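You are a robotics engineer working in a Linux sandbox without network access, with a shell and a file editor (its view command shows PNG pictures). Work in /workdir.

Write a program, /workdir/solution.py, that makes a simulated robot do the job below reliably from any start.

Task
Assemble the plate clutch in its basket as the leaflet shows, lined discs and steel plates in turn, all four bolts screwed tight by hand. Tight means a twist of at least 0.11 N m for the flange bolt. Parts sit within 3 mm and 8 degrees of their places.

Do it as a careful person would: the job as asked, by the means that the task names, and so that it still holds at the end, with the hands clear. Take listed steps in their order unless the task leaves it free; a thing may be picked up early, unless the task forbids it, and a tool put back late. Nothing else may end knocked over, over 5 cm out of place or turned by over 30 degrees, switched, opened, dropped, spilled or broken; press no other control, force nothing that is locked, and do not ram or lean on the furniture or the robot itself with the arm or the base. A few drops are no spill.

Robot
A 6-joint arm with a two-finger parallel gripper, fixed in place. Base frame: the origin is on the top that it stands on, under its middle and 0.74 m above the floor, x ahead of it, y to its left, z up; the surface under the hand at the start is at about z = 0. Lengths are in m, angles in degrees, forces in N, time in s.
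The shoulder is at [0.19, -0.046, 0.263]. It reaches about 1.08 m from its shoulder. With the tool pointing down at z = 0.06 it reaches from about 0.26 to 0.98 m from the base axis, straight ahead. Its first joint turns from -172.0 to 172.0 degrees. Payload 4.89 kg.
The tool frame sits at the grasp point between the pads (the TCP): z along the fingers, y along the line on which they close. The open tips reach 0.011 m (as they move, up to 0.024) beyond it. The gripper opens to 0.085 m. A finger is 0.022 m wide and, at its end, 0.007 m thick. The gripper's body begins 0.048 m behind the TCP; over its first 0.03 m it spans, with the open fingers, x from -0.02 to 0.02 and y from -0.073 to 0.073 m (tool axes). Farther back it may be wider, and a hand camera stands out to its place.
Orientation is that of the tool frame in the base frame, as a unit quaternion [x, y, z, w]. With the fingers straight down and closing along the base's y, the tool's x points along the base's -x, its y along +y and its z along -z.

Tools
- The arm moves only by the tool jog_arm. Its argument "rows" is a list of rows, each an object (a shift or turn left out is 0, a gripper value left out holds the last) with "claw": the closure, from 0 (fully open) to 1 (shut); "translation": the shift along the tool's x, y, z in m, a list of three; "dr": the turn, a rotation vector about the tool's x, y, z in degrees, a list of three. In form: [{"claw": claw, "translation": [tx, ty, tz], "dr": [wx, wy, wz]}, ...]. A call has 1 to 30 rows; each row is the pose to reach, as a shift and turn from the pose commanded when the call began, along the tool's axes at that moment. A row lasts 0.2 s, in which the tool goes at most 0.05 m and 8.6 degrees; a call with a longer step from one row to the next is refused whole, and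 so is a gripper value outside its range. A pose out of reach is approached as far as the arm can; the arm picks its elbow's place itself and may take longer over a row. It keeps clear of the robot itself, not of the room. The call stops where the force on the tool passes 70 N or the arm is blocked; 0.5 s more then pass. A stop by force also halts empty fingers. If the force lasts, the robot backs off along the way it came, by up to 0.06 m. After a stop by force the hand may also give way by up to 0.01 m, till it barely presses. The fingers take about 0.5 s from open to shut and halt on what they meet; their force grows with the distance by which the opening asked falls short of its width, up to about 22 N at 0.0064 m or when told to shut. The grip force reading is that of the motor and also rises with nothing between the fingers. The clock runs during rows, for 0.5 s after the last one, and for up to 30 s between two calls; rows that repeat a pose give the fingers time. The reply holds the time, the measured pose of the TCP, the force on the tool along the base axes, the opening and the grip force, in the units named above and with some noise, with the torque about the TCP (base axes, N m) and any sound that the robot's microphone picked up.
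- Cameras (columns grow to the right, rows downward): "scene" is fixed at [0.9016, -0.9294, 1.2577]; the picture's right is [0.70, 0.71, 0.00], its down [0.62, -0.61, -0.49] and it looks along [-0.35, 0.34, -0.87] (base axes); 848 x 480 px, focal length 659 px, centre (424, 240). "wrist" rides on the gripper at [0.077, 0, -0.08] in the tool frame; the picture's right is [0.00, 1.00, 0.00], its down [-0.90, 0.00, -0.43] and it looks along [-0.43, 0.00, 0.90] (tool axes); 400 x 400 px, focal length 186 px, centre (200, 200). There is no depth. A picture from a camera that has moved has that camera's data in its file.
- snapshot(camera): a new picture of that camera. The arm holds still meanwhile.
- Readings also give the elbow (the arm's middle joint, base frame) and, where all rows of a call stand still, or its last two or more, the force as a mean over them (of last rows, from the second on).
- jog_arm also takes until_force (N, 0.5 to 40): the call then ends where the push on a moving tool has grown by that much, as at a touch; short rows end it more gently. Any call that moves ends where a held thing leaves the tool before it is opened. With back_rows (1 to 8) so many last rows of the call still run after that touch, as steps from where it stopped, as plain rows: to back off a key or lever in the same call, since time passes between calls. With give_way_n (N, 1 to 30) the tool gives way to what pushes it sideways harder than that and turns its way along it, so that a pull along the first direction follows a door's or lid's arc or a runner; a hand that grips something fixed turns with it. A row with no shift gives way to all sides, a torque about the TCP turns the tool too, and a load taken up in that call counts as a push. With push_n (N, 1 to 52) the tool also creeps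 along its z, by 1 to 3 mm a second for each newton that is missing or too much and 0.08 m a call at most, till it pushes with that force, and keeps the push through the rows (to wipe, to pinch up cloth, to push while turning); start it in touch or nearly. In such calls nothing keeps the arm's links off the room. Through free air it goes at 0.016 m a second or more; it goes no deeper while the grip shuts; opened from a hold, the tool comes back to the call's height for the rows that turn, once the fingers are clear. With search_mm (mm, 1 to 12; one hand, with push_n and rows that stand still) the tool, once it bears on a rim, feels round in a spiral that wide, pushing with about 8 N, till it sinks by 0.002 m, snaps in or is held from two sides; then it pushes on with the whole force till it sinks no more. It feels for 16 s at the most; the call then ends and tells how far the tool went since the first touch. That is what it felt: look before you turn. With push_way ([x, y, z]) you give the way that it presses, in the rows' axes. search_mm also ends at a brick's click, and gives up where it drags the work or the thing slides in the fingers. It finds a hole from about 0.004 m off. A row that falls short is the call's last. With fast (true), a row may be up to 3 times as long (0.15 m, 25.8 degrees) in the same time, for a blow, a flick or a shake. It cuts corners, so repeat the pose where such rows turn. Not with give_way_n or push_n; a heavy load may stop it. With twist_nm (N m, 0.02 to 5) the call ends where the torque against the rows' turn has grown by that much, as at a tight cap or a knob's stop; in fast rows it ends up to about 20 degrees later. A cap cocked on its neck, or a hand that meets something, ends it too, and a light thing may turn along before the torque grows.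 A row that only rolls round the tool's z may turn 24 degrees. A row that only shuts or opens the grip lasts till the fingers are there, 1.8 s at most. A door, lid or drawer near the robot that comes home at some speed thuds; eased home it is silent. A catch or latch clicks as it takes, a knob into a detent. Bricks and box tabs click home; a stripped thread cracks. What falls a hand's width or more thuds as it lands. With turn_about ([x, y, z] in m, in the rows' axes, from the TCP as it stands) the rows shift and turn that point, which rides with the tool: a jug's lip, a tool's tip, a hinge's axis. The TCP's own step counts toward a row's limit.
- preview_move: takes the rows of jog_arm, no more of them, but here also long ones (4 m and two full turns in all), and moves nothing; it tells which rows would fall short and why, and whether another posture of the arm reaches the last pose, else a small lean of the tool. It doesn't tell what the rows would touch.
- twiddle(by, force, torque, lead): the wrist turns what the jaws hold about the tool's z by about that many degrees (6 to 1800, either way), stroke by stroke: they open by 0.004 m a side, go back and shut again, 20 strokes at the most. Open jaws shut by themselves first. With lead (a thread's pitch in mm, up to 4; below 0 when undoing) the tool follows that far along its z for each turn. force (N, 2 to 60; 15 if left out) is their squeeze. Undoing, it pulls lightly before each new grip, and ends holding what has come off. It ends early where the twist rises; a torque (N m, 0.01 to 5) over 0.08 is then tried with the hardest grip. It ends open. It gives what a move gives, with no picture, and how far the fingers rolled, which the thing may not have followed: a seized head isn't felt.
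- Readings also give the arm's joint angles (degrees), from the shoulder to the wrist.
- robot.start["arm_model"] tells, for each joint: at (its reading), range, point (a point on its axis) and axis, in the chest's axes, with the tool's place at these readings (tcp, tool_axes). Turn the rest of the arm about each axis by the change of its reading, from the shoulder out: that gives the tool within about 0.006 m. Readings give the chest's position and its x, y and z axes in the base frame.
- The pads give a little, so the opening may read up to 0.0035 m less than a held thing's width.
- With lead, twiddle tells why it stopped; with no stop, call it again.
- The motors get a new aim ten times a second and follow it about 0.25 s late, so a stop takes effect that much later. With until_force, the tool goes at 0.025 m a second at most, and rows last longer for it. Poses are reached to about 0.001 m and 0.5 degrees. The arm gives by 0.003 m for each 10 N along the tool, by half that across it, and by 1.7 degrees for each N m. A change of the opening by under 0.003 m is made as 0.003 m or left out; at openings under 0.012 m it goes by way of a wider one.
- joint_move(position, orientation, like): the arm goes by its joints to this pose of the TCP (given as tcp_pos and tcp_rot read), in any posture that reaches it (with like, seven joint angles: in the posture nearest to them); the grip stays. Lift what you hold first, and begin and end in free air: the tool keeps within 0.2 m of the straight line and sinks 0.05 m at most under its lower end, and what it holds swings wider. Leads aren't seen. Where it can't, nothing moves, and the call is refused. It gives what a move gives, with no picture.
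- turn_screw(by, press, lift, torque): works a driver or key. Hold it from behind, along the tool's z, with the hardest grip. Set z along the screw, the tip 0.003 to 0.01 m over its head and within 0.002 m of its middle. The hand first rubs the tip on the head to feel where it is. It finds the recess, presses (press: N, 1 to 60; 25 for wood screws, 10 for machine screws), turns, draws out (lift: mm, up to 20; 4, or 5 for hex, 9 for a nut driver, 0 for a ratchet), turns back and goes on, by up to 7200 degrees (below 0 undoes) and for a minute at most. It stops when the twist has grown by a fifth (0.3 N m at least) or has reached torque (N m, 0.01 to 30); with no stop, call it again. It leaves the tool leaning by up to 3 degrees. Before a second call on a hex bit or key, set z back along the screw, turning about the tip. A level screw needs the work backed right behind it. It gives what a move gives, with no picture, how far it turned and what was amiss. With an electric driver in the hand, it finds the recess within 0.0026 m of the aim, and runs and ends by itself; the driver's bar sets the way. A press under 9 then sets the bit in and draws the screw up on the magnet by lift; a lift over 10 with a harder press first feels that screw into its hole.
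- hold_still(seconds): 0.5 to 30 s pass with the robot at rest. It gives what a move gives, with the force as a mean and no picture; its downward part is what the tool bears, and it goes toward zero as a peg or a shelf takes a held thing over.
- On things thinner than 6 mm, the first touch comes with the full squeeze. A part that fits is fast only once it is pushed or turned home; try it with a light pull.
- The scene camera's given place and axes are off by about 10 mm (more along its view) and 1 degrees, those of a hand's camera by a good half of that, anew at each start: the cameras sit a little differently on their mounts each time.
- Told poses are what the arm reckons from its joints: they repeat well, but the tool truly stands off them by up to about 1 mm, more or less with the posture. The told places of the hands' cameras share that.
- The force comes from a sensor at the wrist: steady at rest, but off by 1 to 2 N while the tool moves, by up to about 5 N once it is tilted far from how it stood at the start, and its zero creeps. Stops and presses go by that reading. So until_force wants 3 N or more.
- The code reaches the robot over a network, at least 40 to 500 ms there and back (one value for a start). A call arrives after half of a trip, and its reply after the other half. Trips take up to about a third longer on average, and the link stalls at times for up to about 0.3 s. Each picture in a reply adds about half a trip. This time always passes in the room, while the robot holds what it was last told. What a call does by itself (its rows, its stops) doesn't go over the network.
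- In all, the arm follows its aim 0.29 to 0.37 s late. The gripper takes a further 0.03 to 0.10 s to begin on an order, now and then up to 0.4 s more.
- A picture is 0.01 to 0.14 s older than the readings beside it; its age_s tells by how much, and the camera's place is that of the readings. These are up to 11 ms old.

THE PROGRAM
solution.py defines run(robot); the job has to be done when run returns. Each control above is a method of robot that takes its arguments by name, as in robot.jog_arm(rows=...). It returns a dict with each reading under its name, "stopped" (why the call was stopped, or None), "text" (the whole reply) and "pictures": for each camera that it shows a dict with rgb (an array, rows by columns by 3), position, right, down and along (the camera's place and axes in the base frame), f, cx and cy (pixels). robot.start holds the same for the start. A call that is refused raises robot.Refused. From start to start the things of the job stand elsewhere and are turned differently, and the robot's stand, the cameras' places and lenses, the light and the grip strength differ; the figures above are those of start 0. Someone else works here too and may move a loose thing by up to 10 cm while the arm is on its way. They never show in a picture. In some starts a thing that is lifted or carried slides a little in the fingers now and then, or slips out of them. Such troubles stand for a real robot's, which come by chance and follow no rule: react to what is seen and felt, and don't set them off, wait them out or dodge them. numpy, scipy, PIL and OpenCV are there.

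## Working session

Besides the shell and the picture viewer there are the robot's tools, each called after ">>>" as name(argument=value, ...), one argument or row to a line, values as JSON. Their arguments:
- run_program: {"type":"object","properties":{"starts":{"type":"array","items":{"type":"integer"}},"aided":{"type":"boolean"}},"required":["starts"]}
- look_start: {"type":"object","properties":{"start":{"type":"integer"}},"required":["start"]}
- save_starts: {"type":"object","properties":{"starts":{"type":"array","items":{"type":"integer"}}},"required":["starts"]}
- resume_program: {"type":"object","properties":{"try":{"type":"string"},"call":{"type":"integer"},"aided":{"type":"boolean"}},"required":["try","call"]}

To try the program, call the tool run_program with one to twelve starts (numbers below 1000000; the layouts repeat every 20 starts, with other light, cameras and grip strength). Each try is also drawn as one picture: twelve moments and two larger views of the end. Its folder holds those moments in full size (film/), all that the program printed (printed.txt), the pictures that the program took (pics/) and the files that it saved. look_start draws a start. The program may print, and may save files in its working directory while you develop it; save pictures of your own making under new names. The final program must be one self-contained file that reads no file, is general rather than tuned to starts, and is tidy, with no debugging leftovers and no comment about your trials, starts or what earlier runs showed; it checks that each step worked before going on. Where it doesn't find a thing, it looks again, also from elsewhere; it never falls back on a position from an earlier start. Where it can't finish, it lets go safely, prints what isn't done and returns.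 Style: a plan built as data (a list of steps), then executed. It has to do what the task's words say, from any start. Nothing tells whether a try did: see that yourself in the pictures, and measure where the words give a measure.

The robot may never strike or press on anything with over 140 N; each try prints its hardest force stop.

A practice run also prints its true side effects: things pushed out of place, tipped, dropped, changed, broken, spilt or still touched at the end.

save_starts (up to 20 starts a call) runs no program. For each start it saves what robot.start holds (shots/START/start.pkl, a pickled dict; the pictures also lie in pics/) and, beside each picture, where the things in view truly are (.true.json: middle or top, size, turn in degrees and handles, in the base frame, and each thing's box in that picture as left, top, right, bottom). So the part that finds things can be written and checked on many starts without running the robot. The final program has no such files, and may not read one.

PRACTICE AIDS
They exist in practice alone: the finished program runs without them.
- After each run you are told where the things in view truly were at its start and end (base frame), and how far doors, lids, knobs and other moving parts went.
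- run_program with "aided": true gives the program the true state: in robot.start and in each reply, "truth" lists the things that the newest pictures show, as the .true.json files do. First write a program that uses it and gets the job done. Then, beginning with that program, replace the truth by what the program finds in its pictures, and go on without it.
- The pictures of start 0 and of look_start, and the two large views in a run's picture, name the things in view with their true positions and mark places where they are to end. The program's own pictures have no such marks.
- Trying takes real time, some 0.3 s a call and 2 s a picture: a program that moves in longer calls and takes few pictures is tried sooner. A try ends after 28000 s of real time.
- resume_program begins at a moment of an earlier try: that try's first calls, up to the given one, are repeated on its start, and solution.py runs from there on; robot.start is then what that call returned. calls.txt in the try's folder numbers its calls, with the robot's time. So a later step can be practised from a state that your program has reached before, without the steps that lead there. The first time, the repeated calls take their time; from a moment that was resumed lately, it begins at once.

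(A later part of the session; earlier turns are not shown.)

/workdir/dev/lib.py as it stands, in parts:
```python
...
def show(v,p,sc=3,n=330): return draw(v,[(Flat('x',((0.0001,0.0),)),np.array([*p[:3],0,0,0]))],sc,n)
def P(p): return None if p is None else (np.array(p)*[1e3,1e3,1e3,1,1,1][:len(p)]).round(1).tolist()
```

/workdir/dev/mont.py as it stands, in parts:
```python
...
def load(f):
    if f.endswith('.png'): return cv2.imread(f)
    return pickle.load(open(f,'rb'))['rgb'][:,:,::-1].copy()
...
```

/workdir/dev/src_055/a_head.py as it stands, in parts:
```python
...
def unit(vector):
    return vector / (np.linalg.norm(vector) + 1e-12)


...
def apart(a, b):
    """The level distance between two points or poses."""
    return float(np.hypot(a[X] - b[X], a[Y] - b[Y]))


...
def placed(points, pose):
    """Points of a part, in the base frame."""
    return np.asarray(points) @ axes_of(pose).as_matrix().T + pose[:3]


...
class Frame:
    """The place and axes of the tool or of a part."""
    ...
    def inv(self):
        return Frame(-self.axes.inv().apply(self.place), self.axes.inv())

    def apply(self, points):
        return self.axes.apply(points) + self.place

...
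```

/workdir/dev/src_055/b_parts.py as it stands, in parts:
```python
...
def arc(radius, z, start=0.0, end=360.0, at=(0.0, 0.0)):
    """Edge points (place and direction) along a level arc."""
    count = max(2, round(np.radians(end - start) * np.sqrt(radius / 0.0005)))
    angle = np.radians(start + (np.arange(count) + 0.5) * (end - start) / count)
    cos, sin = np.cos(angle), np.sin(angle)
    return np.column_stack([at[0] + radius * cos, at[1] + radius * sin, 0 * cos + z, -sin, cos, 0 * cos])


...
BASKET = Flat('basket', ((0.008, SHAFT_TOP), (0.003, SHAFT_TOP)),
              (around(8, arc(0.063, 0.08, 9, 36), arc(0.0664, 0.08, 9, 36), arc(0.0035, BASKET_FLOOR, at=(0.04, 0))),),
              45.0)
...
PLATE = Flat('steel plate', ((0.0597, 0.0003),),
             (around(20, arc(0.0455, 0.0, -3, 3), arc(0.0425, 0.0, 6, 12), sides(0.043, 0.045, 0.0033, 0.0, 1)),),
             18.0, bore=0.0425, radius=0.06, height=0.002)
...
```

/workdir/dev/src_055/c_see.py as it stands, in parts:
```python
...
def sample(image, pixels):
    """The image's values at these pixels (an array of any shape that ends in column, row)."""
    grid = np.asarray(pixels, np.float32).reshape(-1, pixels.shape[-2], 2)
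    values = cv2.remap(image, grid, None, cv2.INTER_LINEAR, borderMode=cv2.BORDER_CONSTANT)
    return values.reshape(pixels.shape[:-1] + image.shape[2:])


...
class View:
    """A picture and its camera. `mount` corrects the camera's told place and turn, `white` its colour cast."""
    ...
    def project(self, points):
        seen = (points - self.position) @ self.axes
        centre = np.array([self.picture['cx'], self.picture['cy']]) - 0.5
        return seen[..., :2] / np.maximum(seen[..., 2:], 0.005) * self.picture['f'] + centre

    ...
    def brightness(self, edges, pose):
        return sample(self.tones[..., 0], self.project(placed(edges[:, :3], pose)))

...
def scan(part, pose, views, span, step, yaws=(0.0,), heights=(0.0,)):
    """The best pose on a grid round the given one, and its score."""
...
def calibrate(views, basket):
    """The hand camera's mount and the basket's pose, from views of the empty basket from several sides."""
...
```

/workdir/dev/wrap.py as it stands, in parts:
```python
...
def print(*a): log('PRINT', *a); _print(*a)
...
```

```bash
cd /workdir && cat > dev/fin.py <<'E'
exec(open('/workdir/dev/lib.py').read())
from PIL import Image
def pics(run):
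    out={}
    for f in glob.glob(f'/workdir/runs/{run}/pics/*_wrist.json'):
        out[int(os.path.basename(f).split('_')[0])]=f
    return dict(sorted(out.items()))
CAM=Rot.from_matrix(np.column_stack([[0,1,0],unit(np.array([-0.9,0,-0.43])),unit(np.array([-0.43,0,0.9]))]))
def PV(f,mount=(0,)*6,white=(1,1,1),width=0.085):
    c=json.load(open(f)); c['rgb']=np.array(Image.open(f[:-5]+'.png').convert('RGB'))
    R=Rot.from_matrix(np.column_stack([c[k] for k in('right','down','along')]))*CAM.inv()
    tool=Frame(np.array(c['position'])-R.apply([0.077,0,-0.08]),R)
    return View(c,(tool,width),mount,white)
def setup(run):
    ps=pics(run); ns=list(ps)
    vs=[PV(ps[n]) for n in ns[1:6]]
    b=np.array([*np.mean([v.hand[0].place for v in vs[1:4]],axis=0)[:2],0,0,0,0])
    b=scan(BASKET,b,vs[:1],0.01,0.002)[0]
    mount,b=calibrate(vs,b)
    floor = placed(np.vstack([arc(radius, 0.045)[:, :3] for radius in (0.022, 0.028, 0.033)]), b)
    grey = np.median(np.vstack([sample(view.rgb, view.project(floor)) for view in vs[1:]]), axis=0)
    return ps,mount,grey/grey.mean(),b
E
cat > dev/t244.py <<'E'
exec(open('/workdir/dev/fin.py').read())
run=sys.argv[1]
ps,mount,white,b=setup(run)
out=[]
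for n,f in ps.items():
    c=json.load(open(f))
    if n<80 or n>330 or apart(np.array(c['position']),b)>0.006 or abs(c['position'][2]-0.204)>0.004: continue
    v=PV(f,mount,white,0.05)
    ring=v.rgb; 
    px=v.project(placed(arc(0.053,0.062)[:,:3],b)); col=np.median(sample(v.rgb,px),axis=0)
    if col[0]/col[2]>1.25: continue
    res=[]
    for z in np.arange(0.054,0.0781,0.002):
        pose,s=scan(PLATE.outline,np.array([*b[:2],z,0,0,0]),[v],0.003,0.001)
        res.append(s)
    # gaps between the splines
    g=[]
    for z in (0.065,):
        ringb=v.brightness(arc(0.0445,z),b); band=v.brightness(arc(0.052,z),b)
        g=[np.percentile(ringb,10)-np.median(band),np.percentile(ringb,25)-np.median(band)]
    out.append(f'{run} {n} '+' '.join(f'{s:.2f}' for s in res)+f' | best {54+2*np.argmax(res)} gaps {g[0]:.2f} {g[1]:.2f}')
print('\n'.join(out))
E
nproc; (ls runs | grep '^05[89]_' | OMP_NUM_THREADS=1 timeout 100 xargs -P 8 -n 1 python dev/t244.py) > dev/o244.txt 2>&1 &
cat > dev/t255.py <<'E'
exec(open('/workdir/dev/fin.py').read())
ps,mount,white,b=setup('059_start255'); print(P(b))
ims=[]
for n in (564,568,599,603,638,673,709,743,775,808,842,1053):
    v=PV(ps[n],mount,white); t=v.hand[0]
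    print(n,P(t.place),round(t.side),round(t.tilt),P(t.apply([0,0,0.035+0.022])))
    ims.append(show(v,[0.442,-0.284,0.022],4,360))
cv2.imwrite('dev/b255.png',np.vstack([np.hstack(ims[i:i+4]) for i in (0,4,8)]))
E
python dev/t255.py; wait; cat dev/o244.txt | cut -c10-; sed -n 1,110p src/e_bench.py
```

```text
2
[346.9, -365.2, 0.0, 0.0, 0.0, 0.0]
564 [363.9, -281.0, 128.8] 0 0 [364.0, -280.7, 71.8]
568 [428.9, -294.2, 81.1] 47 25 [445.3, -276.5, 29.5]
599 [362.4, -280.6, 129.6] 0 0 [362.6, -280.6, 72.6]
603 [430.7, -289.9, 82.4] 49 15 [440.1, -278.6, 27.4]
638 [433.7, -291.7, 83.4] 65 25 [444.1, -270.0, 31.7]
673 [437.1, -284.9, 84.0] 80 0 [437.2, -284.6, 27.0]
709 [434.3, -279.8, 70.9] -89 0 [433.9, -279.9, 13.9]
743 [434.6, -281.4, 70.7] 90 0 [434.3, -281.2, 13.7]
775 [434.6, -280.4, 71.2] 270 0 [434.7, -280.4, 14.2]
808 [435.2, -280.2, 70.6] 90 0 [435.4, -280.0, 13.6]
842 [433.8, -287.0, 83.4] 255 0 [433.5, -287.0, 26.4]
1053 [438.1, -291.0, 81.5] -65 0 [438.3, -291.0, 24.5]
250 80 0.67 0.63 0.61 0.55 0.54 0.43 0.34 0.30 0.35 0.38 0.37 0.32 0.40 | best 54 gaps 0.23 0.31
250 122 0.56 0.84 0.68 0.56 0.55 0.50 0.41 0.41 0.44 0.42 0.41 0.36 0.45 | best 56 gaps 0.17 0.21
250 163 0.49 0.53 0.58 0.78 0.77 0.59 0.57 0.50 0.56 0.49 0.53 0.49 0.52 | best 60 gaps 0.05 0.13
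250 217 0.34 0.42 0.53 0.60 0.62 0.80 0.84 0.64 0.59 0.69 0.57 0.59 0.74 | best 66 gaps -0.03 0.02
250 275 0.54 0.50 0.43 0.40 0.47 0.40 0.50 0.52 0.59 0.91 0.67 0.77 0.69 | best 72 gaps -0.14 -0.09
250 303 0.50 0.49 0.42 0.38 0.48 0.42 0.49 0.53 0.59 0.91 0.67 0.74 0.69 | best 72 gaps -0.16 -0.10
250 323 0.50 0.46 0.41 0.38 0.46 0.42 0.50 0.54 0.57 0.92 0.63 0.74 0.69 | best 72 gaps -0.19 -0.13
253 120 0.55 0.88 0.66 0.63 0.62 0.61 0.53 0.50 0.43 0.52 0.45 0.40 0.55 | best 56 gaps 0.19 0.24
253 163 0.50 0.51 0.56 0.84 0.71 0.67 0.60 0.56 0.59 0.56 0.56 0.52 0.60 | best 60 gaps 0.09 0.15
253 221 0.44 0.45 0.48 0.55 0.59 0.77 0.78 0.67 0.64 0.68 0.63 0.70 0.73 | best 66 gaps -0.03 0.03
253 279 0.67 0.56 0.49 0.43 0.46 0.60 0.61 0.57 0.60 0.88 0.72 0.71 0.71 | best 72 gaps -0.14 -0.07
253 297 0.72 0.56 0.49 0.43 0.48 0.63 0.59 0.58 0.57 0.91 0.72 0.71 0.73 | best 72 gaps -0.12 -0.08
253 315 0.65 0.55 0.50 0.42 0.47 0.60 0.57 0.57 0.58 0.91 0.71 0.74 0.69 | best 72 gaps -0.23 -0.09
243 119 0.64 0.76 0.64 0.58 0.58 0.57 0.55 0.53 0.54 0.58 0.56 0.50 0.57 | best 56 gaps 0.21 0.25
243 159 0.53 0.56 0.62 0.84 0.73 0.66 0.62 0.64 0.65 0.65 0.65 0.60 0.65 | best 60 gaps 0.05 0.10
243 214 0.39 0.51 0.57 0.60 0.64 0.84 0.86 0.67 0.65 0.69 0.65 0.67 0.77 | best 66 gaps -0.08 -0.04
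243 272 0.54 0.49 0.43 0.47 0.48 0.43 0.50 0.53 0.66 0.87 0.74 0.74 0.71 | best 72 gaps -0.11 -0.09
243 293 0.54 0.49 0.43 0.47 0.50 0.43 0.52 0.52 0.76 0.87 0.70 0.76 0.66 | best 72 gaps -0.12 -0.09
243 311 0.54 0.48 0.42 0.46 0.53 0.44 0.50 0.54 0.69 0.86 0.71 0.73 0.68 | best 72 gaps -0.19 -0.11
243 329 0.55 0.49 0.42 0.45 0.52 0.44 0.50 0.52 0.69 0.87 0.69 0.76 0.69 | best 72 gaps -0.16 -0.12
254 120 0.54 0.85 0.64 0.56 0.54 0.46 0.43 0.37 0.39 0.40 0.39 0.39 0.58 | best 56 gaps 0.19 0.22
254 179 0.52 0.57 0.62 0.83 0.77 0.59 0.56 0.56 0.56 0.52 0.49 0.49 0.60 | best 60 gaps 0.06 0.08
254 237 0.42 0.43 0.54 0.60 0.63 0.80 0.88 0.67 0.62 0.69 0.61 0.65 0.82 | best 66 gaps -0.06 -0.02
254 294 0.60 0.47 0.40 0.37 0.45 0.56 0.46 0.50 0.58 0.89 0.70 0.69 0.70 | best 72 gaps -0.13 -0.09
254 312 0.60 0.49 0.42 0.38 0.46 0.55 0.44 0.52 0.61 0.90 0.71 0.68 0.69 | best 72 gaps -0.14 -0.10
254 330 0.59 0.49 0.42 0.36 0.46 0.50 0.48 0.51 0.60 0.87 0.72 0.73 0.67 | best 72 gaps -0.19 -0.12
251 123 0.23 0.27 0.28 0.30 0.36 0.50 0.57 0.80 0.76 0.69 0.60 0.63 0.67 | best 68 gaps 0.07 0.13
251 125 0.25 0.26 0.28 0.31 0.34 0.44 0.59 0.80 0.75 0.64 0.61 0.66 0.67 | best 68 gaps 0.10 0.16
251 140 0.54 0.84 0.64 0.59 0.57 0.54 0.49 0.47 0.42 0.48 0.45 0.41 0.54 | best 56 gaps 0.29 0.37
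251 179 0.45 0.51 0.54 0.76 0.74 0.61 0.58 0.56 0.58 0.52 0.53 0.47 0.60 | best 60 gaps 0.15 0.24
251 236 0.12 0.20 0.29 0.33 0.35 0.42 0.51 0.62 0.89 0.89 0.71 0.78 0.79 | best 72 gaps -0.09 -0.02
251 293 0.77 0.53 0.47 0.43 0.45 0.57 0.49 0.56 0.56 0.88 0.70 0.75 0.69 | best 72 gaps -0.16 -0.10
251 296 0.77 0.51 0.46 0.41 0.44 0.51 0.51 0.56 0.58 0.89 0.75 0.73 0.69 | best 72 gaps -0.18 -0.13
251 324 0.74 0.53 0.44 0.39 0.47 0.54 0.50 0.57 0.60 0.88 0.73 0.71 0.73 | best 72 gaps -0.23 -0.10
240 122 0.64 0.81 0.64 0.58 0.61 0.60 0.52 0.52 0.49 0.54 0.57 0.44 0.53 | best 56 gaps 0.28 0.31
240 167 0.45 0.47 0.54 0.80 0.71 0.61 0.63 0.58 0.62 0.60 0.64 0.57 0.61 | best 60 gaps 0.18 0.23
240 226 0.39 0.46 0.56 0.59 0.61 0.80 0.82 0.66 0.65 0.73 0.68 0.66 0.83 | best 78 gaps 0.01 0.06
240 287 0.59 0.54 0.46 0.44 0.57 0.58 0.61 0.62 0.69 0.90 0.72 0.81 0.75 | best 72 gaps -0.15 -0.09
240 306 0.58 0.52 0.46 0.45 0.57 0.58 0.60 0.59 0.67 0.86 0.72 0.76 0.68 | best 72 gaps -0.16 -0.11
240 324 0.59 0.53 0.46 0.43 0.57 0.61 0.59 0.61 0.63 0.85 0.72 0.79 0.73 | best 72 gaps -0.25 -0.13
245 121 0.53 0.78 0.66 0.56 0.55 0.51 0.49 0.45 0.44 0.50 0.53 0.40 0.57 | best 56 gaps 0.21 0.33
245 161 0.53 0.55 0.61 0.84 0.75 0.61 0.57 0.53 0.56 0.60 0.55 0.53 0.62 | best 60 gaps 0.10 0.19
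245 200 0.41 0.46 0.57 0.62 0.64 0.80 0.89 0.65 0.65 0.67 0.70 0.63 0.82 | best 66 gaps -0.05 0.03
245 297 0.55 0.50 0.45 0.43 0.58 0.60 0.59 0.60 0.73 0.92 0.74 0.75 0.68 | best 72 gaps -0.16 -0.10
245 299 0.59 0.55 0.48 0.43 0.58 0.59 0.59 0.60 0.71 0.89 0.76 0.72 0.66 | best 72 gaps -0.16 -0.10
245 327 0.57 0.53 0.45 0.40 0.56 0.61 0.58 0.59 0.70 0.92 0.76 0.75 0.68 | best 72 gaps -0.16 -0.12
242 122 0.52 0.76 0.63 0.61 0.59 0.56 0.48 0.47 0.48 0.43 0.45 0.42 0.52 | best 56 gaps 0.06 0.20
242 162 0.49 0.52 0.59 0.75 0.78 0.67 0.63 0.57 0.57 0.60 0.51 0.51 0.55 | best 62 gaps -0.06 0.09
242 219 0.36 0.43 0.54 0.59 0.66 0.76 0.85 0.68 0.61 0.71 0.66 0.62 0.77 | best 66 gaps -0.21 -0.09
242 284 0.58 0.45 0.37 0.35 0.43 0.58 0.50 0.54 0.59 0.90 0.74 0.81 0.71 | best 72 gaps -0.20 -0.11
242 286 0.57 0.45 0.39 0.35 0.40 0.56 0.52 0.55 0.58 0.90 0.76 0.77 0.70 | best 72 gaps -0.19 -0.12
242 309 0.62 0.45 0.38 0.34 0.41 0.53 0.49 0.55 0.61 0.88 0.79 0.76 0.70 | best 72 gaps -0.20 -0.11
242 311 0.63 0.47 0.38 0.35 0.43 0.57 0.50 0.54 0.59 0.90 0.76 0.80 0.71 | best 72 gaps -0.19 -0.09
248 119 0.51 0.80 0.65 0.59 0.61 0.54 0.50 0.47 0.45 0.43 0.46 0.41 0.49 | best 56 gaps 0.31 0.35
248 162 0.45 0.47 0.55 0.87 0.68 0.62 0.64 0.59 0.60 0.53 0.51 0.53 0.51 | best 60 gaps 0.19 0.25
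248 202 0.40 0.48 0.54 0.59 0.61 0.71 0.83 0.68 0.66 0.66 0.61 0.67 0.68 | best 66 gaps 0.03 0.08
248 260 0.60 0.51 0.46 0.38 0.48 0.56 0.53 0.60 0.62 0.85 0.72 0.72 0.68 | best 72 gaps -0.09 -0.05
248 281 0.66 0.51 0.45 0.39 0.45 0.52 0.53 0.59 0.59 0.86 0.69 0.71 0.66 | best 72 gaps -0.09 -0.06
248 300 0.60 0.50 0.46 0.40 0.48 0.56 0.54 0.60 0.60 0.86 0.69 0.71 0.65 | best 72 gaps -0.18 -0.06
248 318 0.59 0.50 0.43 0.39 0.48 0.52 0.53 0.58 0.63 0.83 0.67 0.70 0.67 | best 72 gaps -0.18 -0.05
244 80 0.63 0.67 0.67 0.59 0.59 0.43 0.41 0.38 0.44 0.39 0.31 0.29 0.46 | best 58 gaps 0.22 0.38
244 124 0.56 0.83 0.64 0.60 0.57 0.55 0.52 0.49 0.46 0.45 0.39 0.38 0.47 | best 56 gaps 0.14 0.35
244 165 0.51 0.56 0.60 0.83 0.67 0.62 0.60 0.57 0.59 0.48 0.48 0.48 0.52 | best 60 gaps 0.01 0.26
244 223 0.15 0.16 0.29 0.32 0.35 0.39 0.49 0.58 0.74 0.88 0.72 0.74 0.82 | best 72 gaps -0.12 0.01
244 242 0.16 0.17 0.28 0.35 0.35 0.42 0.48 0.59 0.82 0.81 0.71 0.79 0.75 | best 70 gaps -0.11 -0.01
247 81 0.71 0.71 0.64 0.65 0.60 0.50 0.43 0.40 0.44 0.43 0.43 0.40 0.48 | best 56 gaps 0.30 0.35
247 125 0.52 0.77 0.68 0.62 0.60 0.58 0.55 0.53 0.48 0.52 0.53 0.43 0.45 | best 56 gaps 0.30 0.37
247 165 0.48 0.55 0.58 0.81 0.77 0.65 0.66 0.62 0.60 0.60 0.57 0.61 0.56 | best 60 gaps 0.15 0.21
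247 205 0.36 0.40 0.53 0.59 0.62 0.79 0.84 0.65 0.63 0.75 0.63 0.65 0.76 | best 66 gaps 0.01 0.06
247 264 0.57 0.51 0.44 0.42 0.54 0.56 0.53 0.54 0.63 0.89 0.70 0.73 0.66 | best 72 gaps -0.16 -0.11
247 281 0.57 0.51 0.45 0.41 0.53 0.51 0.54 0.56 0.63 0.84 0.70 0.73 0.69 | best 72 gaps -0.16 -0.11
247 299 0.59 0.51 0.45 0.41 0.50 0.50 0.54 0.55 0.60 0.84 0.70 0.72 0.66 | best 72 gaps -0.24 -0.13
247 319 0.57 0.52 0.46 0.40 0.49 0.54 0.55 0.56 0.58 0.83 0.68 0.73 0.67 | best 72 gaps -0.24 -0.13
241 122 0.60 0.83 0.68 0.63 0.65 0.59 0.55 0.55 0.51 0.57 0.53 0.45 0.61 | best 56 gaps 0.28 0.33
241 162 0.50 0.55 0.60 0.80 0.75 0.64 0.63 0.62 0.62 0.64 0.61 0.55 0.66 | best 60 gaps 0.14 0.22
241 219 0.42 0.47 0.51 0.58 0.63 0.78 0.85 0.68 0.66 0.78 0.63 0.69 0.80 | best 66 gaps 0.03 0.08
241 276 0.73 0.58 0.49 0.43 0.59 0.66 0.57 0.59 0.67 0.88 0.75 0.77 0.71 | best 72 gaps -0.14 -0.08
241 296 0.77 0.57 0.50 0.43 0.57 0.65 0.56 0.59 0.65 0.88 0.73 0.78 0.70 | best 72 gaps -0.13 -0.08
241 315 0.77 0.58 0.50 0.42 0.57 0.63 0.58 0.58 0.64 0.90 0.76 0.73 0.69 | best 72 gaps -0.22 -0.11
246 121 0.28 0.31 0.34 0.40 0.48 0.62 0.91 0.88 0.80 0.74 0.70 0.73 0.68 | best 66 gaps 0.06 0.12
246 123 0.30 0.33 0.36 0.40 0.51 0.68 0.92 0.89 0.77 0.74 0.70 0.73 0.68 | best 66 gaps 0.05 0.11
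246 137 0.56 0.82 0.67 0.61 0.64 0.58 0.54 0.59 0.52 0.55 0.57 0.51 0.54 | best 56 gaps 0.29 0.34
246 176 0.50 0.54 0.59 0.77 0.73 0.64 0.61 0.62 0.60 0.60 0.66 0.62 0.66 | best 60 gaps 0.16 0.21
246 234 0.36 0.46 0.56 0.60 0.64 0.79 0.83 0.71 0.68 0.75 0.65 0.74 0.82 | best 66 gaps 0.05 0.09
246 294 0.68 0.60 0.52 0.46 0.56 0.57 0.64 0.62 0.70 0.91 0.76 0.79 0.74 | best 72 gaps -0.08 -0.04
246 296 0.66 0.61 0.52 0.48 0.58 0.62 0.66 0.65 0.70 0.91 0.75 0.79 0.72 | best 72 gaps -0.08 -0.04
246 318 0.65 0.59 0.52 0.45 0.57 0.60 0.65 0.63 0.64 0.90 0.75 0.79 0.71 | best 72 gaps -0.09 -0.07
246 320 0.73 0.59 0.52 0.47 0.55 0.60 0.65 0.63 0.65 0.92 0.76 0.81 0.74 | best 72 gaps -0.09 -0.05
246 330 0.66 0.61 0.53 0.47 0.55 0.62 0.65 0.63 0.67 0.91 0.77 0.80 0.76 | best 72 gaps -0.09 -0.06
256 80 0.70 0.67 0.58 0.56 0.44 0.33 0.29 0.27 0.32 0.36 0.27 0.29 0.44 | best 54 gaps 0.10 0.14
256 124 0.49 0.83 0.63 0.61 0.59 0.50 0.41 0.38 0.36 0.39 0.42 0.33 0.47 | best 56 gaps 0.07 0.08
256 165 0.44 0.51 0.58 0.71 0.72 0.60 0.59 0.52 0.44 0.52 0.51 0.43 0.47 | best 62 gaps -0.05 -0.01
256 220 0.35 0.39 0.42 0.52 0.59 0.73 0.85 0.65 0.60 0.66 0.67 0.58 0.68 | best 66 gaps -0.24 -0.19
256 279 0.79 0.47 0.42 0.38 0.40 0.46 0.44 0.51 0.53 0.93 0.68 0.73 0.68 | best 72 gaps -0.39 -0.32
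256 300 0.72 0.46 0.42 0.37 0.41 0.46 0.45 0.52 0.55 0.92 0.65 0.74 0.69 | best 72 gaps -0.37 -0.30
256 319 0.67 0.49 0.44 0.38 0.45 0.45 0.48 0.54 0.56 0.91 0.68 0.73 0.70 | best 72 gaps -0.44 -0.33
258 119 0.61 0.77 0.64 0.56 0.58 0.53 0.47 0.45 0.41 0.46 0.40 0.40 0.51 | best 56 gaps 0.16 0.22
258 139 0.59 0.81 0.64 0.57 0.60 0.56 0.48 0.49 0.44 0.48 0.44 0.37 0.51 | best 56 gaps 0.21 0.24
258 196 0.46 0.48 0.52 0.87 0.76 0.61 0.58 0.57 0.59 0.53 0.53 0.49 0.59 | best 60 gaps 0.08 0.13
258 216 0.44 0.48 0.53 0.86 0.77 0.62 0.57 0.58 0.61 0.52 0.56 0.53 0.57 | best 60 gaps 0.11 0.15
258 288 0.42 0.42 0.42 0.50 0.55 0.80 0.84 0.66 0.64 0.70 0.65 0.59 0.80 | best 66 gaps -0.01 0.04
249 120 0.59 0.75 0.63 0.54 0.56 0.49 0.43 0.41 0.36 0.46 0.47 0.40 0.50 | best 56 gaps 0.27 0.34
249 162 0.46 0.52 0.58 0.80 0.69 0.58 0.51 0.49 0.57 0.53 0.53 0.49 0.53 | best 60 gaps 0.05 0.15
249 218 0.36 0.38 0.43 0.54 0.62 0.80 0.77 0.59 0.61 0.73 0.67 0.61 0.73 | best 64 gaps -0.14 -0.05
249 298 0.62 0.51 0.51 0.42 0.52 0.59 0.51 0.54 0.68 0.89 0.76 0.74 0.70 | best 72 gaps -0.20 -0.12
249 316 0.63 0.51 0.50 0.45 0.49 0.57 0.50 0.56 0.65 0.89 0.74 0.76 0.72 | best 72 gaps -0.21 -0.12
259 122 0.65 0.77 0.63 0.58 0.61 0.56 0.54 0.52 0.50 0.57 0.54 0.53 0.60 | best 56 gaps 0.22 0.26
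259 182 0.48 0.50 0.56 0.84 0.76 0.63 0.63 0.62 0.64 0.58 0.60 0.65 0.71 | best 60 gaps 0.16 0.18
259 238 0.38 0.43 0.52 0.58 0.59 0.82 0.87 0.67 0.67 0.75 0.68 0.63 0.82 | best 66 gaps -0.04 0.02
259 299 0.47 0.38 0.36 0.48 0.52 0.48 0.46 0.49 0.74 0.91 0.77 0.77 0.70 | best 72 gaps -0.13 -0.10
259 301 0.45 0.37 0.34 0.48 0.54 0.49 0.45 0.47 0.77 0.87 0.74 0.76 0.70 | best 72 gaps -0.13 -0.10
259 324 0.47 0.39 0.33 0.47 0.51 0.44 0.45 0.48 0.71 0.90 0.73 0.82 0.68 | best 72 gaps -0.13 -0.10
259 326 0.47 0.38 0.35 0.48 0.51 0.45 0.45 0.49 0.73 0.91 0.74 0.79 0.69 | best 72 gaps -0.13 -0.11
257 118 0.57 0.80 0.71 0.63 0.57 0.52 0.50 0.46 0.46 0.50 0.56 0.47 0.52 | best 56 gaps 0.17 0.23
257 177 0.54 0.59 0.63 0.85 0.80 0.66 0.60 0.58 0.60 0.60 0.60 0.60 0.63 | best 60 gaps -0.01 0.05
257 233 0.41 0.46 0.55 0.64 0.68 0.81 0.90 0.69 0.69 0.72 0.73 0.61 0.83 | best 66 gaps -0.13 -0.07
257 302 0.52 0.49 0.45 0.39 0.50 0.51 0.54 0.57 0.67 0.91 0.70 0.76 0.70 | best 72 gaps -0.14 -0.10
257 320 0.52 0.48 0.42 0.41 0.51 0.54 0.55 0.57 0.66 0.90 0.70 0.75 0.70 | best 72 gaps -0.16 -0.13
255 117 0.28 0.30 0.33 0.39 0.50 0.73 0.77 0.64 0.67 0.63 0.57 0.63 0.58 | best 66 gaps -0.03 0.06
255 119 0.27 0.28 0.33 0.43 0.53 0.73 0.77 0.65 0.65 0.64 0.56 0.60 0.57 | best 66 gaps -0.13 0.01
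255 134 0.57 0.84 0.66 0.57 0.58 0.54 0.51 0.50 0.45 0.48 0.45 0.44 0.50 | best 56 gaps 0.17 0.22
255 175 0.46 0.48 0.55 0.84 0.71 0.61 0.56 0.58 0.60 0.61 0.59 0.52 0.63 | best 60 gaps 0.03 0.06
255 233 0.43 0.40 0.52 0.57 0.61 0.80 0.81 0.63 0.60 0.69 0.68 0.58 0.78 | best 66 gaps -0.23 -0.12
255 294 0.37 0.32 0.30 0.39 0.50 0.46 0.42 0.48 0.72 0.91 0.77 0.71 0.66 | best 72 gaps -0.18 -0.14
255 313 0.37 0.29 0.28 0.42 0.49 0.46 0.43 0.47 0.75 0.90 0.75 0.73 0.66 | best 72 gaps -0.19 -0.15
252 88 0.66 0.70 0.66 0.62 0.56 0.47 0.46 0.44 0.43 0.46 0.41 0.35 0.50 | best 56 gaps 0.31 0.38
252 130 0.56 0.76 0.61 0.56 0.66 0.57 0.53 0.57 0.49 0.53 0.50 0.48 0.54 | best 56 gaps 0.25 0.33
252 171 0.38 0.44 0.50 0.79 0.63 0.61 0.64 0.62 0.60 0.58 0.60 0.59 0.63 | best 60 gaps 0.12 0.21
252 241 0.34 0.37 0.44 0.51 0.58 0.86 0.78 0.65 0.68 0.71 0.64 0.68 0.80 | best 64 gaps 0.03 0.09
252 308 0.60 0.57 0.47 0.42 0.52 0.45 0.43 0.46 0.56 0.82 0.76 0.72 0.73 | best 72 gaps -0.13 -0.07
252 326 0.60 0.56 0.45 0.45 0.54 0.42 0.40 0.47 0.60 0.79 0.75 0.71 0.70 | best 72 gaps -0.14 -0.06
# ---------------------------------------------------------------- what lies where

MAP = np.arange(-0.6, 0.6, 0.003)       # the grid round the basket that the bench is mapped on
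PATTERNS = [(Flat('grooves', marks=(around(37, line((0.05, 0, 0), (0.056, 0, 0), 1)),)), (DISC,)),
            (Flat('rim', marks=(arc(0.06, 0.0)[::2],)), (PLATE, COVER, CENTRE)),
            (Flat('rim', marks=(arc(0.019, 0.0)[::2],)), (WASHER,))]
FACES = [(Flat('face', marks=(arc(radius, 0.0)[::2],), colour=colour), parts) for radius, colour, parts
         in ((0.06, 'lining', (DISC,)), (0.06, 'grey', (PLATE, COVER, CENTRE)), (0.019, 'grey', (WASHER,)))]
PLAIN_TO_SEE = 0.62                     # the score of a flat part that truly lies as it was fitted


@dataclass(eq=False)
class Thing:
    """A loose part, where it was last seen and how surely."""
    part: object
    pose: np.ndarray
    sureness: float = 1.0

    @property
    def axis(self):
        return axes_of(self.pose).apply(UP)

    @property
    def upright(self):
        return self.axis[Z] > 0.9

    @property
    def lowest(self):
        flat = isinstance(self.part, Flat)
        return self.pose[Z] - (self.part.height / 2 if flat else self.part.drop(self.pose[PITCH]))

    def solids(self):
        part, slope = self.part, np.hypot(*self.axis[:2])

        def step(point, radius, bore=0.0):
            middle = placed(point, self.pose)
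            return cylinder(middle, radius, middle[Z] + radius * slope, bore)

        if isinstance(part, Turned):
            return [step(along * UP, radius) for *ends, radius in part.steps for along in np.linspace(*ends, 3)]
        posts = [step(POST_CIRCLE * heading(angle) + 0.0205 * UP, 0.0047) for angle in POST_BEARINGS if part is CENTRE]
        return posts + [step(top * UP, outer, inner)
                        for inner, outer, top in part.profile or ((part.bore, part.radius, part.height / 2),)]

    def paint(self, mask, view, floor=0.0):
        """Fills the pixels that it covers in this view, as far as it stands over the floor."""
        def fill(image, points, value):
            points = np.maximum(placed(points, self.pose), [-np.inf, -np.inf, floor])
            corners = np.rint(view.project(points)).clip(-3000, 3000).astype(np.int32)
            cv2.fillConvexPoly(image, cv2.convexHull(corners), value)

        own = np.zeros_like(mask)
        if isinstance(self.part, Turned):
            for rims in self.part.rims:
                fill(own, rims, 1)
        else:
            low = -self.part.height / 2
            fill(own, np.vstack([self.part.edges, arc(self.part.radius, low)])[:, :3], 1)
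            if self.part.bore:
                fill(own, arc(self.part.bore - 0.001, 0.0)[:, :3], 0)
        mask |= cv2.dilate(own, disc(2))


def nearest(views, point, count=3):
    """The views that show the point best."""
    return sorted(views, key=lambda view: (not view.shows(point), np.linalg.norm(view.position - point[:3])
                                           + apart(view.position, point)))[:count]


def judged(part, pose, views):
    """A flat thing and how surely the views show it. Where its edges are not telling enough, its colour counts."""
    sureness = float(score(part, pose, views)[0])
    if part is WASHER:
        face = placed(arc(0.015, 0.0)[:, :3], pose)
        sureness *= float(np.max([sample(view.colours['grey'], view.project(face)) for view in views], axis=0).mean())
    elif part in (DISC, PLATE, PLATE.outline):
        face = placed(arc(0.053, 0.0)[:, :3], pose)
        brown = sum(np.sign(sample(view.rgb * view.clear[..., None], view.project(face)) @ [1, -1.09, 0]).sum()
                    for view in views)
        sureness *= (brown > 0) == (part is DISC)
    return Thing(part, pose, sureness)


def surest(things):
    return max(things, key=lambda thing: thing.sureness)


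def freedoms(pose):
    """What is left open about a small part's pose: one that stands has only its place."""
    return (X, Y, Z, YAW, PITCH) if 20 < pose[PITCH] < 160 else (X, Y)


class Bench:
    """The board with its fittings, the loose parts on and round it, and whatever stands behind it."""

    def __init__(self, basket):
        self.basket, self.things, self.top, self.walls = basket, [], None, None
        self.ledges, self.fittings = self.on_board(LEDGES), self.on_board(FITTINGS)
        self.loose, self.home, self.discord = dict(KIT), [], None

    def on_board(self, solids):
        solids = np.array(solids)
        solids[:, :3] = placed(solids[:, :3], self.basket)
        solids[:, YAW] += self.basket[YAW]
        return solids

    def fix(self, thing):
        """Notes a part that is home as one more thing to keep clear of."""
        self.fittings = np.vstack([self.fittings, thing.solids()])
        if isinstance(thing.part, Flat):
```

View /workdir/dev/b255.png

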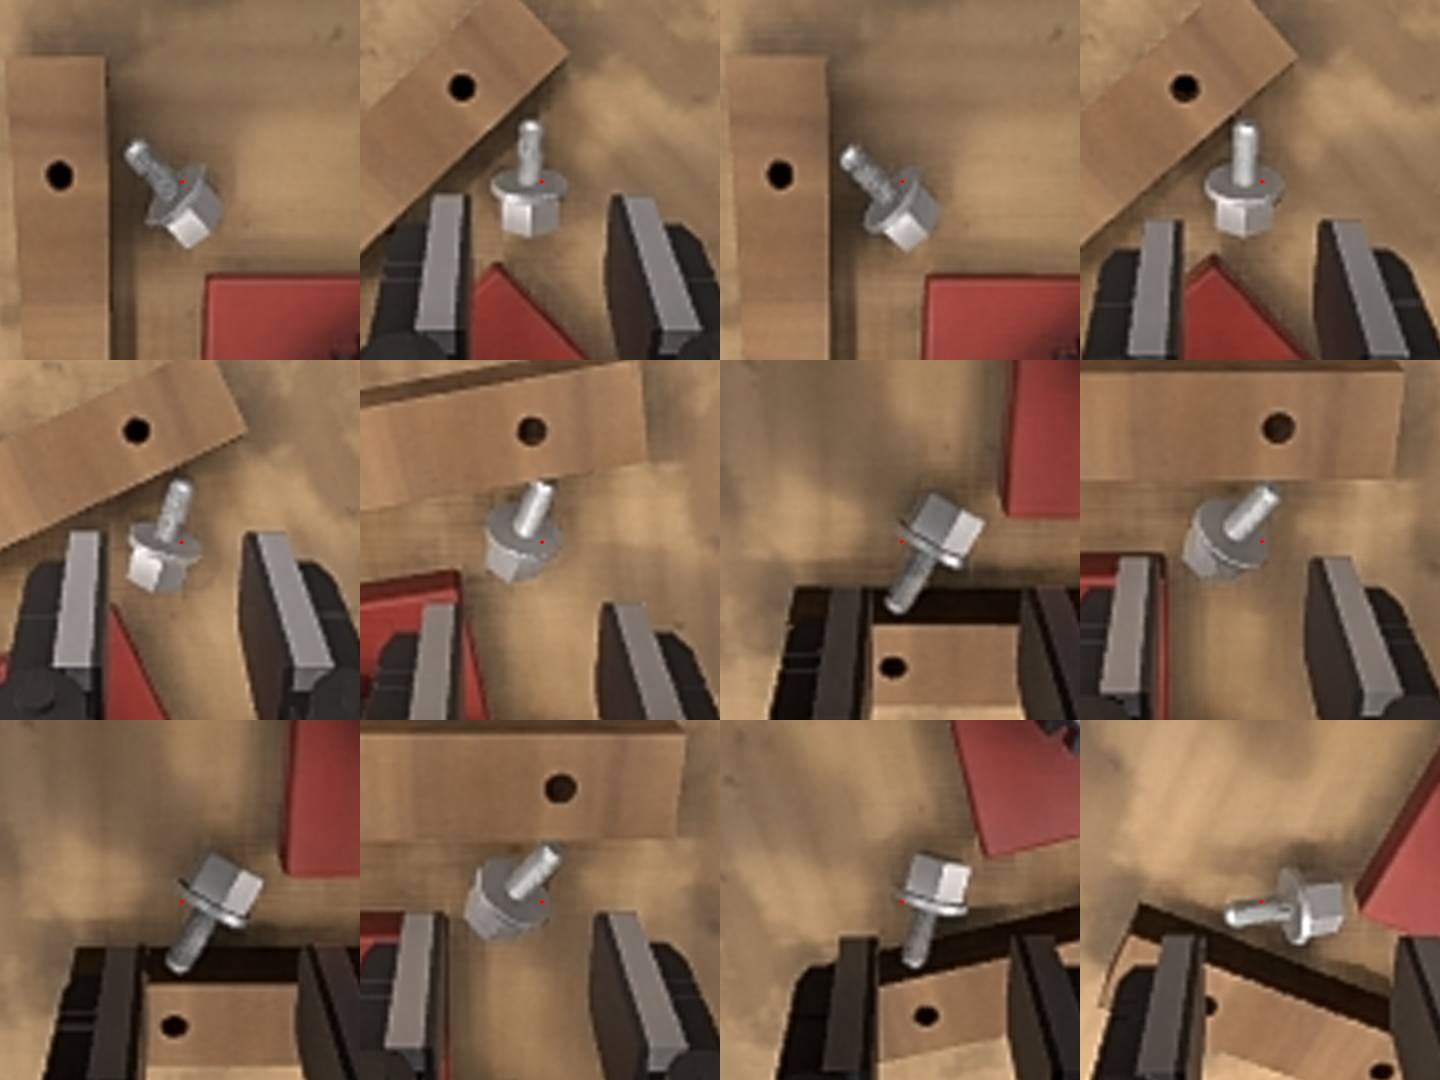

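```bash
cd /workdir && cp -r src dev/src_058 && sed -n 108,165p src/e_bench.py; grep -n "def floors" -A14 src/e_bench.py; sed -n 20,186p src/d_arm.py; grep -n "def beside" -A14 src/*.py; grep -n "^LEDGES\|^FITTINGS\|^BOARD_TOP" -A7 src/b_parts.py; grep -n "def hand_points" -B22 -A14 src/*.py | cut -d- -f3-
```

```text
        """Notes a part that is home as one more thing to keep clear of."""
        self.fittings = np.vstack([self.fittings, thing.solids()])
        if isinstance(thing.part, Flat):
            self.ledges = np.vstack([self.ledges, thing.solids()])
        self.home.append(thing)
        self.loose[thing.part] -= 1
        self.things = [other for other in self.things if self.loose[other.part]]

    def follow(self, centre):
        """Moves the board along with the splined centre, since the work can push it a little. What the two differ by
        at first is an error of measurement, which they share."""
        if self.discord is None:
            self.discord = (centre - self.basket) / 2
        shift = (centre - self.discord - self.basket) * [1, 1, 0, 0, 0, 0]
        self.basket = self.basket + shift
        for solids in (self.ledges, self.fittings):
            solids[:, :2] += shift[:2]
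        self.home = [Thing(thing.part, thing.pose + shift) for thing in self.home]

    def floor(self, point):
        """The height of the surface at this point."""
        return float(np.max(self.ledges[:, Z] * (beside(point[:3], self.ledges) < 0)))

    @property
    def fill(self):
        """The height up to which the basket is filled."""
        return self.floor(placed([0.048, 0, 0], self.basket))

    def floors(self, point):
        """The heights of the surfaces that a thing at about this point may rest on."""
        return {self.floor(point[:3] + radius * heading(angle)) for radius in (0, 0.008) for angle in range(0, 360, 45)}

    def under(self, thing):
        """The height of the surface that bears the thing, or of the one below all that a wide part may rest on."""
        if thing.part in WIDE:
            return min(self.floor(thing.pose), BOARD_TOP)
        if thing.part is WASHER and self.in_basket(thing.pose):
            return self.fill
        return max(self.floor(thing.pose), min(self.floors(thing.pose), key=lambda floor: abs(floor - thing.lowest)))

    def in_basket(self, point):
        return apart(point, self.basket) < 0.068

    def is_astray(self, thing):
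        """Whether a loose thing is in the basket or leans on its rim."""
        return apart(thing.pose, self.basket) < (0.12 if thing.pose[Z] > 0.05 else 0.068)

    def has_fallen(self, thing):
        """Whether a small part lies on its side, or the washer anywhere but on its ridge."""
        if thing.part is WASHER:
            return apart(thing.pose, placed(RIDGE[:3], self.basket)) > 0.01
        return isinstance(thing.part, Turned) and not thing.upright

    def solids(self, floor, *without):
        """Everything that stands higher than the floor, but for these things."""
        solids = np.vstack([self.ledges[:1], self.fittings, self.walls]
                           + [thing.solids() for thing in self.things if thing not in without])
        return solids[solids[:, Z] > floor + 0.0005]
136:    def floors(self, point):
137-        """The heights of the surfaces that a thing at about this point may rest on."""
138-        return {self.floor(point[:3] + radius * heading(angle)) for radius in (0, 0.008) for angle in range(0, 360, 45)}
139-
140-    def under(self, thing):
141-        """The height of the surface that bears the thing, or of the one below all that a wide part may rest on."""
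142-        if thing.part in WIDE:
143-            return min(self.floor(thing.pose), BOARD_TOP)
144-        if thing.part is WASHER and self.in_basket(thing.pose):
145-            return self.fill
146-        return max(self.floor(thing.pose), min(self.floors(thing.pose), key=lambda floor: abs(floor - thing.lowest)))
147-
148-    def in_basket(self, point):
149-        return apart(point, self.basket) < 0.068
150-
def claw(width):
    return float(np.clip(1 - width / OPEN, 0, 1))


def wrist_place(frame):
    return frame.apply([0, 0, -0.24])


def shoulder(frame):
    """The bearing of the plane in which the arm bends, with the tool at this frame."""
    out = wrist_place(frame) - COLUMN
    return bearing(out) - np.degrees(np.arcsin(min(1.0, 0.133 / np.hypot(*out[:2]))))


def forearm_end(frame):
    """Where the forearm ends, beside the wrist, with the tool at this frame."""
    aside = heading(shoulder(frame) - 90.0)
    return wrist_place(frame) + 0.127 * aside - 0.1 * unit(np.cross(aside, frame.axes.apply(UP)))


class Arm:
    """Moves the tool through frames given in the base frame, and keeps the latest reading."""

    def __init__(self, robot):
        self.robot, self.reading = robot, robot.start
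        self.aim = self.tool

    @property
    def tool(self):
        return Frame(np.array(self.reading['tcp_pos'], float), Rot.from_quat(self.reading['tcp_rot']))

    @property
    def width(self):
        return float(self.reading['width'])

    @property
    def wrist(self):
        return float(self.reading['joint angles'][-1])

    def row(self, frame, width=None):
        change = self.aim.inv() * frame
        row = dict(translation=change.place.tolist(), dr=change.axes.as_rotvec(degrees=True).tolist())
        return row if width is None else dict(row, claw=claw(width))

    def jog(self, rows, **options):
        """Runs the rows and keeps track of the commanded pose. Returns why they were stopped, if they were."""
        start = self.aim
        end = start * Frame(np.array(rows[-1].get('translation', [0.0] * 3)),
                            Rot.from_rotvec(rows[-1].get('dr', [0.0] * 3), degrees=True))
        self.reading = self.robot.jog_arm(rows=rows, **options)
        stopped, way = self.reading['stopped'], end.place - start.place
        if stopped and "row's line" in self.reading['text']:
            self.aim = start.toward(end, (self.tool.place - start.place) @ way / max(way @ way, 1e-12))
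        elif stopped or 'push_n' in options:
            self.aim = self.tool
        elif 'out of reach' in self.reading['text']:
            self.aim = self.tool
            raise Trouble('the arm fell short of a pose')
        else:
            self.aim = end
        if stopped and 'left the tool' in stopped:
            raise Slip('the part slipped out of the fingers')
        return stopped

    def move(self, *stops, width=None, step=ROW_SHIFT, settle=0):
        """Goes through free air by these frames. Once it has settled for some rows, it reckons from where it stands."""
        path = [self.aim]
        for stop in stops:
            last = path[-1]
            rows = max(np.linalg.norm(stop.place - last.place) / step, last.angle_to(stop) / ROW_TURN)
            count = int(np.ceil(rows - 0.02))
            if count and len(path) > 1 and unit(last.place - path[-2].place) @ unit(stop.place - last.place) < 0.7:
                path.append(last)
            path += [last.toward(stop, (k + 1) / count) for k in range(count)]
        path = (path[1:] or [stops[-1]]) + [stops[-1]] * settle
        while path:
            count = next((k for k, frame in enumerate(path) if k == 30 or self.aim.angle_to(frame) > 170), len(path))
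            stopped = self.jog([self.row(frame, width) for frame in path[:count]])
            if stopped:
                raise Trouble(f'the arm was stopped ({stopped})')
            path = path[count:]
        if settle:
            self.aim = self.tool

    def may_reach(self, target):
        """A quick guess at `reaches`: the wrist keeps off the arm's column and within its range."""
        least = np.interp(target.place[Z], (0.06, 0.12, 0.15, 0.19), (0.283, 0.258, 0.232, 0.215))
        return apart(wrist_place(target), COLUMN) > least and self.way_round(target) is not None

    def way_round(self, target):
        """The turn about the vertical that leads to the target within the wrist's range, or None."""
        wrist = self.wrist + wrap(shoulder(target) - shoulder(self.aim))
        end = wrap(wrist - (target.side - self.aim.side))
        return wrist - end if abs(end) <= WRIST_LIMIT + 5 else None

    def route(self, target, height=CRUISE):
        """The stops on the way to the target: up, across with the fingers pointing down, and down again."""
        turn = self.way_round(target)
        if turn is None:
            raise Trouble('the wrist cannot turn that far')
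        start, end = (frame.at_height(max(frame.place[Z], height)) for frame in (self.aim, target))
        shares = np.linspace(0, 1, 2 + int(abs(turn) / 60))
        across = [Frame.tool(start.toward(end, share).place, start.side + share * turn) for share in shares]
        return [start] + across[start.tilt < 30:len(across) - (end.tilt < 30)] + [end, target]

    def travel(self, target, width=None, height=CRUISE):
        """Crosses the bench to the target, changing the opening only once it is up."""
        first, *rest = self.route(target, height)
        if width is not None and self.aim.place[Z] < height - 0.03:
            self.move(first)
        self.move(first, *rest, width=width, settle=2)

    def reaches(self, target):
        rows = [self.row(frame) for frame in self.route(target)]
        for last, row in zip(rows, rows[1:]):
            turn = np.array(row['dr'])
            row['dr'] = min(turn, turn - 360 * unit(turn), key=lambda same: np.linalg.norm(same - last['dr'])).tolist()
        return 'fall short' not in self.robot.preview_move(rows=rows)['text']

    def lower(self, target, step, force, way=UP):
        """Comes down along this line to the target, in steps of this length. Returns whether it met something."""
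        def above():
            return target.shifted(way * (self.aim.place[Z] - target.place[Z]) / way[Z])

        if apart(above().place, self.aim.place) > 0.0006 or target.angle_to(self.aim) > 1.0:
            self.move(above())
        while self.aim.place[Z] > target.place[Z] + 0.0003:
            start = above()
            count = int(np.ceil((start.place[Z] - target.place[Z]) / step))
            rows = [self.row(start.toward(target, (k + 1) / count)) for k in range(min(count, 30))]
            if self.jog(rows, until_force=force):
                return True
            if count <= 30:
                break
        return False

    def rise(self, height=CRUISE):
        """Goes straight up, slowly at first."""
        self.move(self.aim.at_height(max(height, self.aim.place[Z])), step=0.025)

    def grip(self, *widths):
        """Moves the fingers to these openings in turn. A part that they only nudge on the way has not slipped."""
        for width in widths:
            try:
                self.jog([dict(claw=claw(width))] * 2)
            except Slip:
                self.jog([dict(claw=claw(width))] * 2)

    def spread(self, width):
        """Moves the fingers to this opening while their tips stay at one height."""
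        widths = np.linspace(min(self.width, OPEN), width, 4)[[1, 2, 3, 3]]
        self.jog([self.row(self.aim.shifted((fingertip(step) - fingertip(min(self.width, OPEN))) * UP), step)
                  for step in widths])

    def let_go(self, width):
        """Lets go by moving the fingers to this opening. Their tips come no lower."""
        if width < self.width:
            with suppress(Slip):
                self.spread(width)
        if abs(self.width - width) > 0.003:
            self.grip(width)

    def press(self, force, **options):
        """Presses straight down with this force."""
        self.jog([dict(translation=[0, 0, 0])] * 5, push_n=force, push_way=self.aim.axes.inv().apply(-UP).tolist(),
                 **options)

src/b_parts.py:100:def beside(points, solids):
src/b_parts.py-101-    """How far each point lies beside each solid, in plan (below 0 inside)."""
src/b_parts.py-102-    x, y, _, yaw, half_x, half_y, radius, bore = np.transpose(solids)
src/b_parts.py-103-    dx, dy = points[..., X, None] - x, points[..., Y, None] - y
src/b_parts.py-104-    cos, sin = np.cos(np.radians(yaw)), np.sin(np.radians(yaw))
src/b_parts.py-105-    u, v = abs(dx * cos + dy * sin) - half_x, abs(dy * cos - dx * sin) - half_y
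src/b_parts.py-106-    outside = np.hypot(np.maximum(u, 0), np.maximum(v, 0)) + np.minimum(np.maximum(u, v), 0) - radius
src/b_parts.py-107-    return np.maximum(outside, bore - np.hypot(dx, dy))
src/b_parts.py-108-
src/b_parts.py-109-
src/b_parts.py-110-def gaps(points, solids):
src/b_parts.py-111-    """How far each point is from the nearest solid (below 0 inside)."""
src/b_parts.py-112-    level, above = beside(points, solids), points[..., Z, None] - solids[:, Z]
src/b_parts.py-113-    return (np.hypot(np.maximum(level, 0), np.maximum(above, 0)) + np.minimum(np.maximum(level, above), 0)).min(axis=-1)
src/b_parts.py-114-
117:BOARD_TOP = 0.012
118-BOARD = solid(0.075, 0.0, 0.17, 0.43, BOARD_TOP)
119-STANDS = [(x, y) for x in (-0.01, 0.16) for y in (-0.355, -0.211, 0.211, 0.355) if x < 0 or y < 0.3]
120-STAND_TOP = 0.024
121-RIDGE = solid(0.2, 0.035, 0.024, 0.004, 0.02)
122-POST_CIRCLE, BASKET_FLOOR, SHAFT_TOP, CENTRE_RIM = 0.0265, 0.0455, 0.0677, 0.074
123-POST_BEARINGS = (135.0, 225.0, 45.0, 315.0)     # those come first that a level hand gets at worst
124:LEDGES = [BOARD, solid(0, 0, 0.074, 0.074, 0.022), solid(0.026, 0.11, 0.093, 0.011, 0.027),
125-          solid(0.2, 0.105, 0.012, 0.012, 0.0265), cylinder((0, 0), 0.067, BASKET_FLOOR),
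126-          cylinder((0, 0), 0.0105, SHAFT_TOP), cylinder((0, 0), 0.067, 0.081, 0.0625)]
127:FITTINGS = (LEDGES[1:] + [RIDGE, cylinder((0, 0), 0.074, 0.044)]
128-            + [cylinder((x, -0.11), 0.0045, 0.022) for x in (-0.067, -0.019, 0.029, 0.077)]
129-            + [solid(*(0.052 * heading(angle))[:2] + stand, 0.014, 0.0055, STAND_TOP, angle)
130-               for stand in STANDS for angle in (60, 180, 300)])
131-
132-POST_END = np.vstack([arc(radius, 0.02, at=(POST_CIRCLE, 0)) for radius in (0.0027, 0.00465)])
133-BASKET = Flat('basket', ((0.008, SHAFT_TOP), (0.003, SHAFT_TOP)),
134-              (around(8, arc(0.063, 0.08, 9, 36), arc(0.0664, 0.08, 9, 36), arc(0.0035, BASKET_FLOOR, at=(0.04, 0))),),
    return float(np.sqrt(0.0576 ** 2 - (width / 2 - 0.0054) ** 2) - 0.0331)


def box(xs, ys, zs):
    return np.array(list(product(xs, ys, zs)), float)


def gripper_hulls(width):
    """The corners of convex pieces that make up the gripper, in the tool frame."""
    end, gap = fingertip(width), width / 2
    pad = box((-0.011, 0.011), (gap, gap + 0.007), (end,))
    back = box((-0.011, 0.011), (gap, gap + 0.014), (end - 0.012, end - 0.038))
    inner = [box((-0.0195, 0.0195), (gap + 0.001, gap + 0.014), (end - 0.039,)),
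             box((-0.0195, 0.0195), (0.006, 0.022), (-0.078,))]
    outer = [box((-0.0135, 0.0135), (gap + 0.01, gap + 0.03), (end - 0.044,)),
             box((-0.0135, 0.0135), (0.04, 0.048 + 0.6 * gap), (-0.065, -0.078))]
    pieces = [np.vstack(piece) for piece in ([pad, back], inner, outer)]
    body = np.vstack([box((-0.02, 0.02), (-0.035, 0.035), (-0.048,)), box((-0.038, 0.038), (-0.038, 0.038), (-0.08,))])
    return pieces + [piece * [1, -1, 1] for piece in pieces] + [body]


@cache
src/a_head.py:134:def hand_points(width):
    """Points all over the gripper, its camera and the wrist, in the tool frame."""
    hulls = gripper_hulls(width) + [box((0.03, 0.1), (-0.045, 0.045), (-0.06, -0.1)),
                                    box((-0.042, 0.042), (-0.042, 0.042), (-0.1, -0.3))]
    between = [hull[:, None] * share + hull * (1 - share) for hull in hulls for share in (0.25, 0.5)]
    return np.unique(np.vstack([points.reshape(-1, 3) for points in between]).round(4), axis=0)
```

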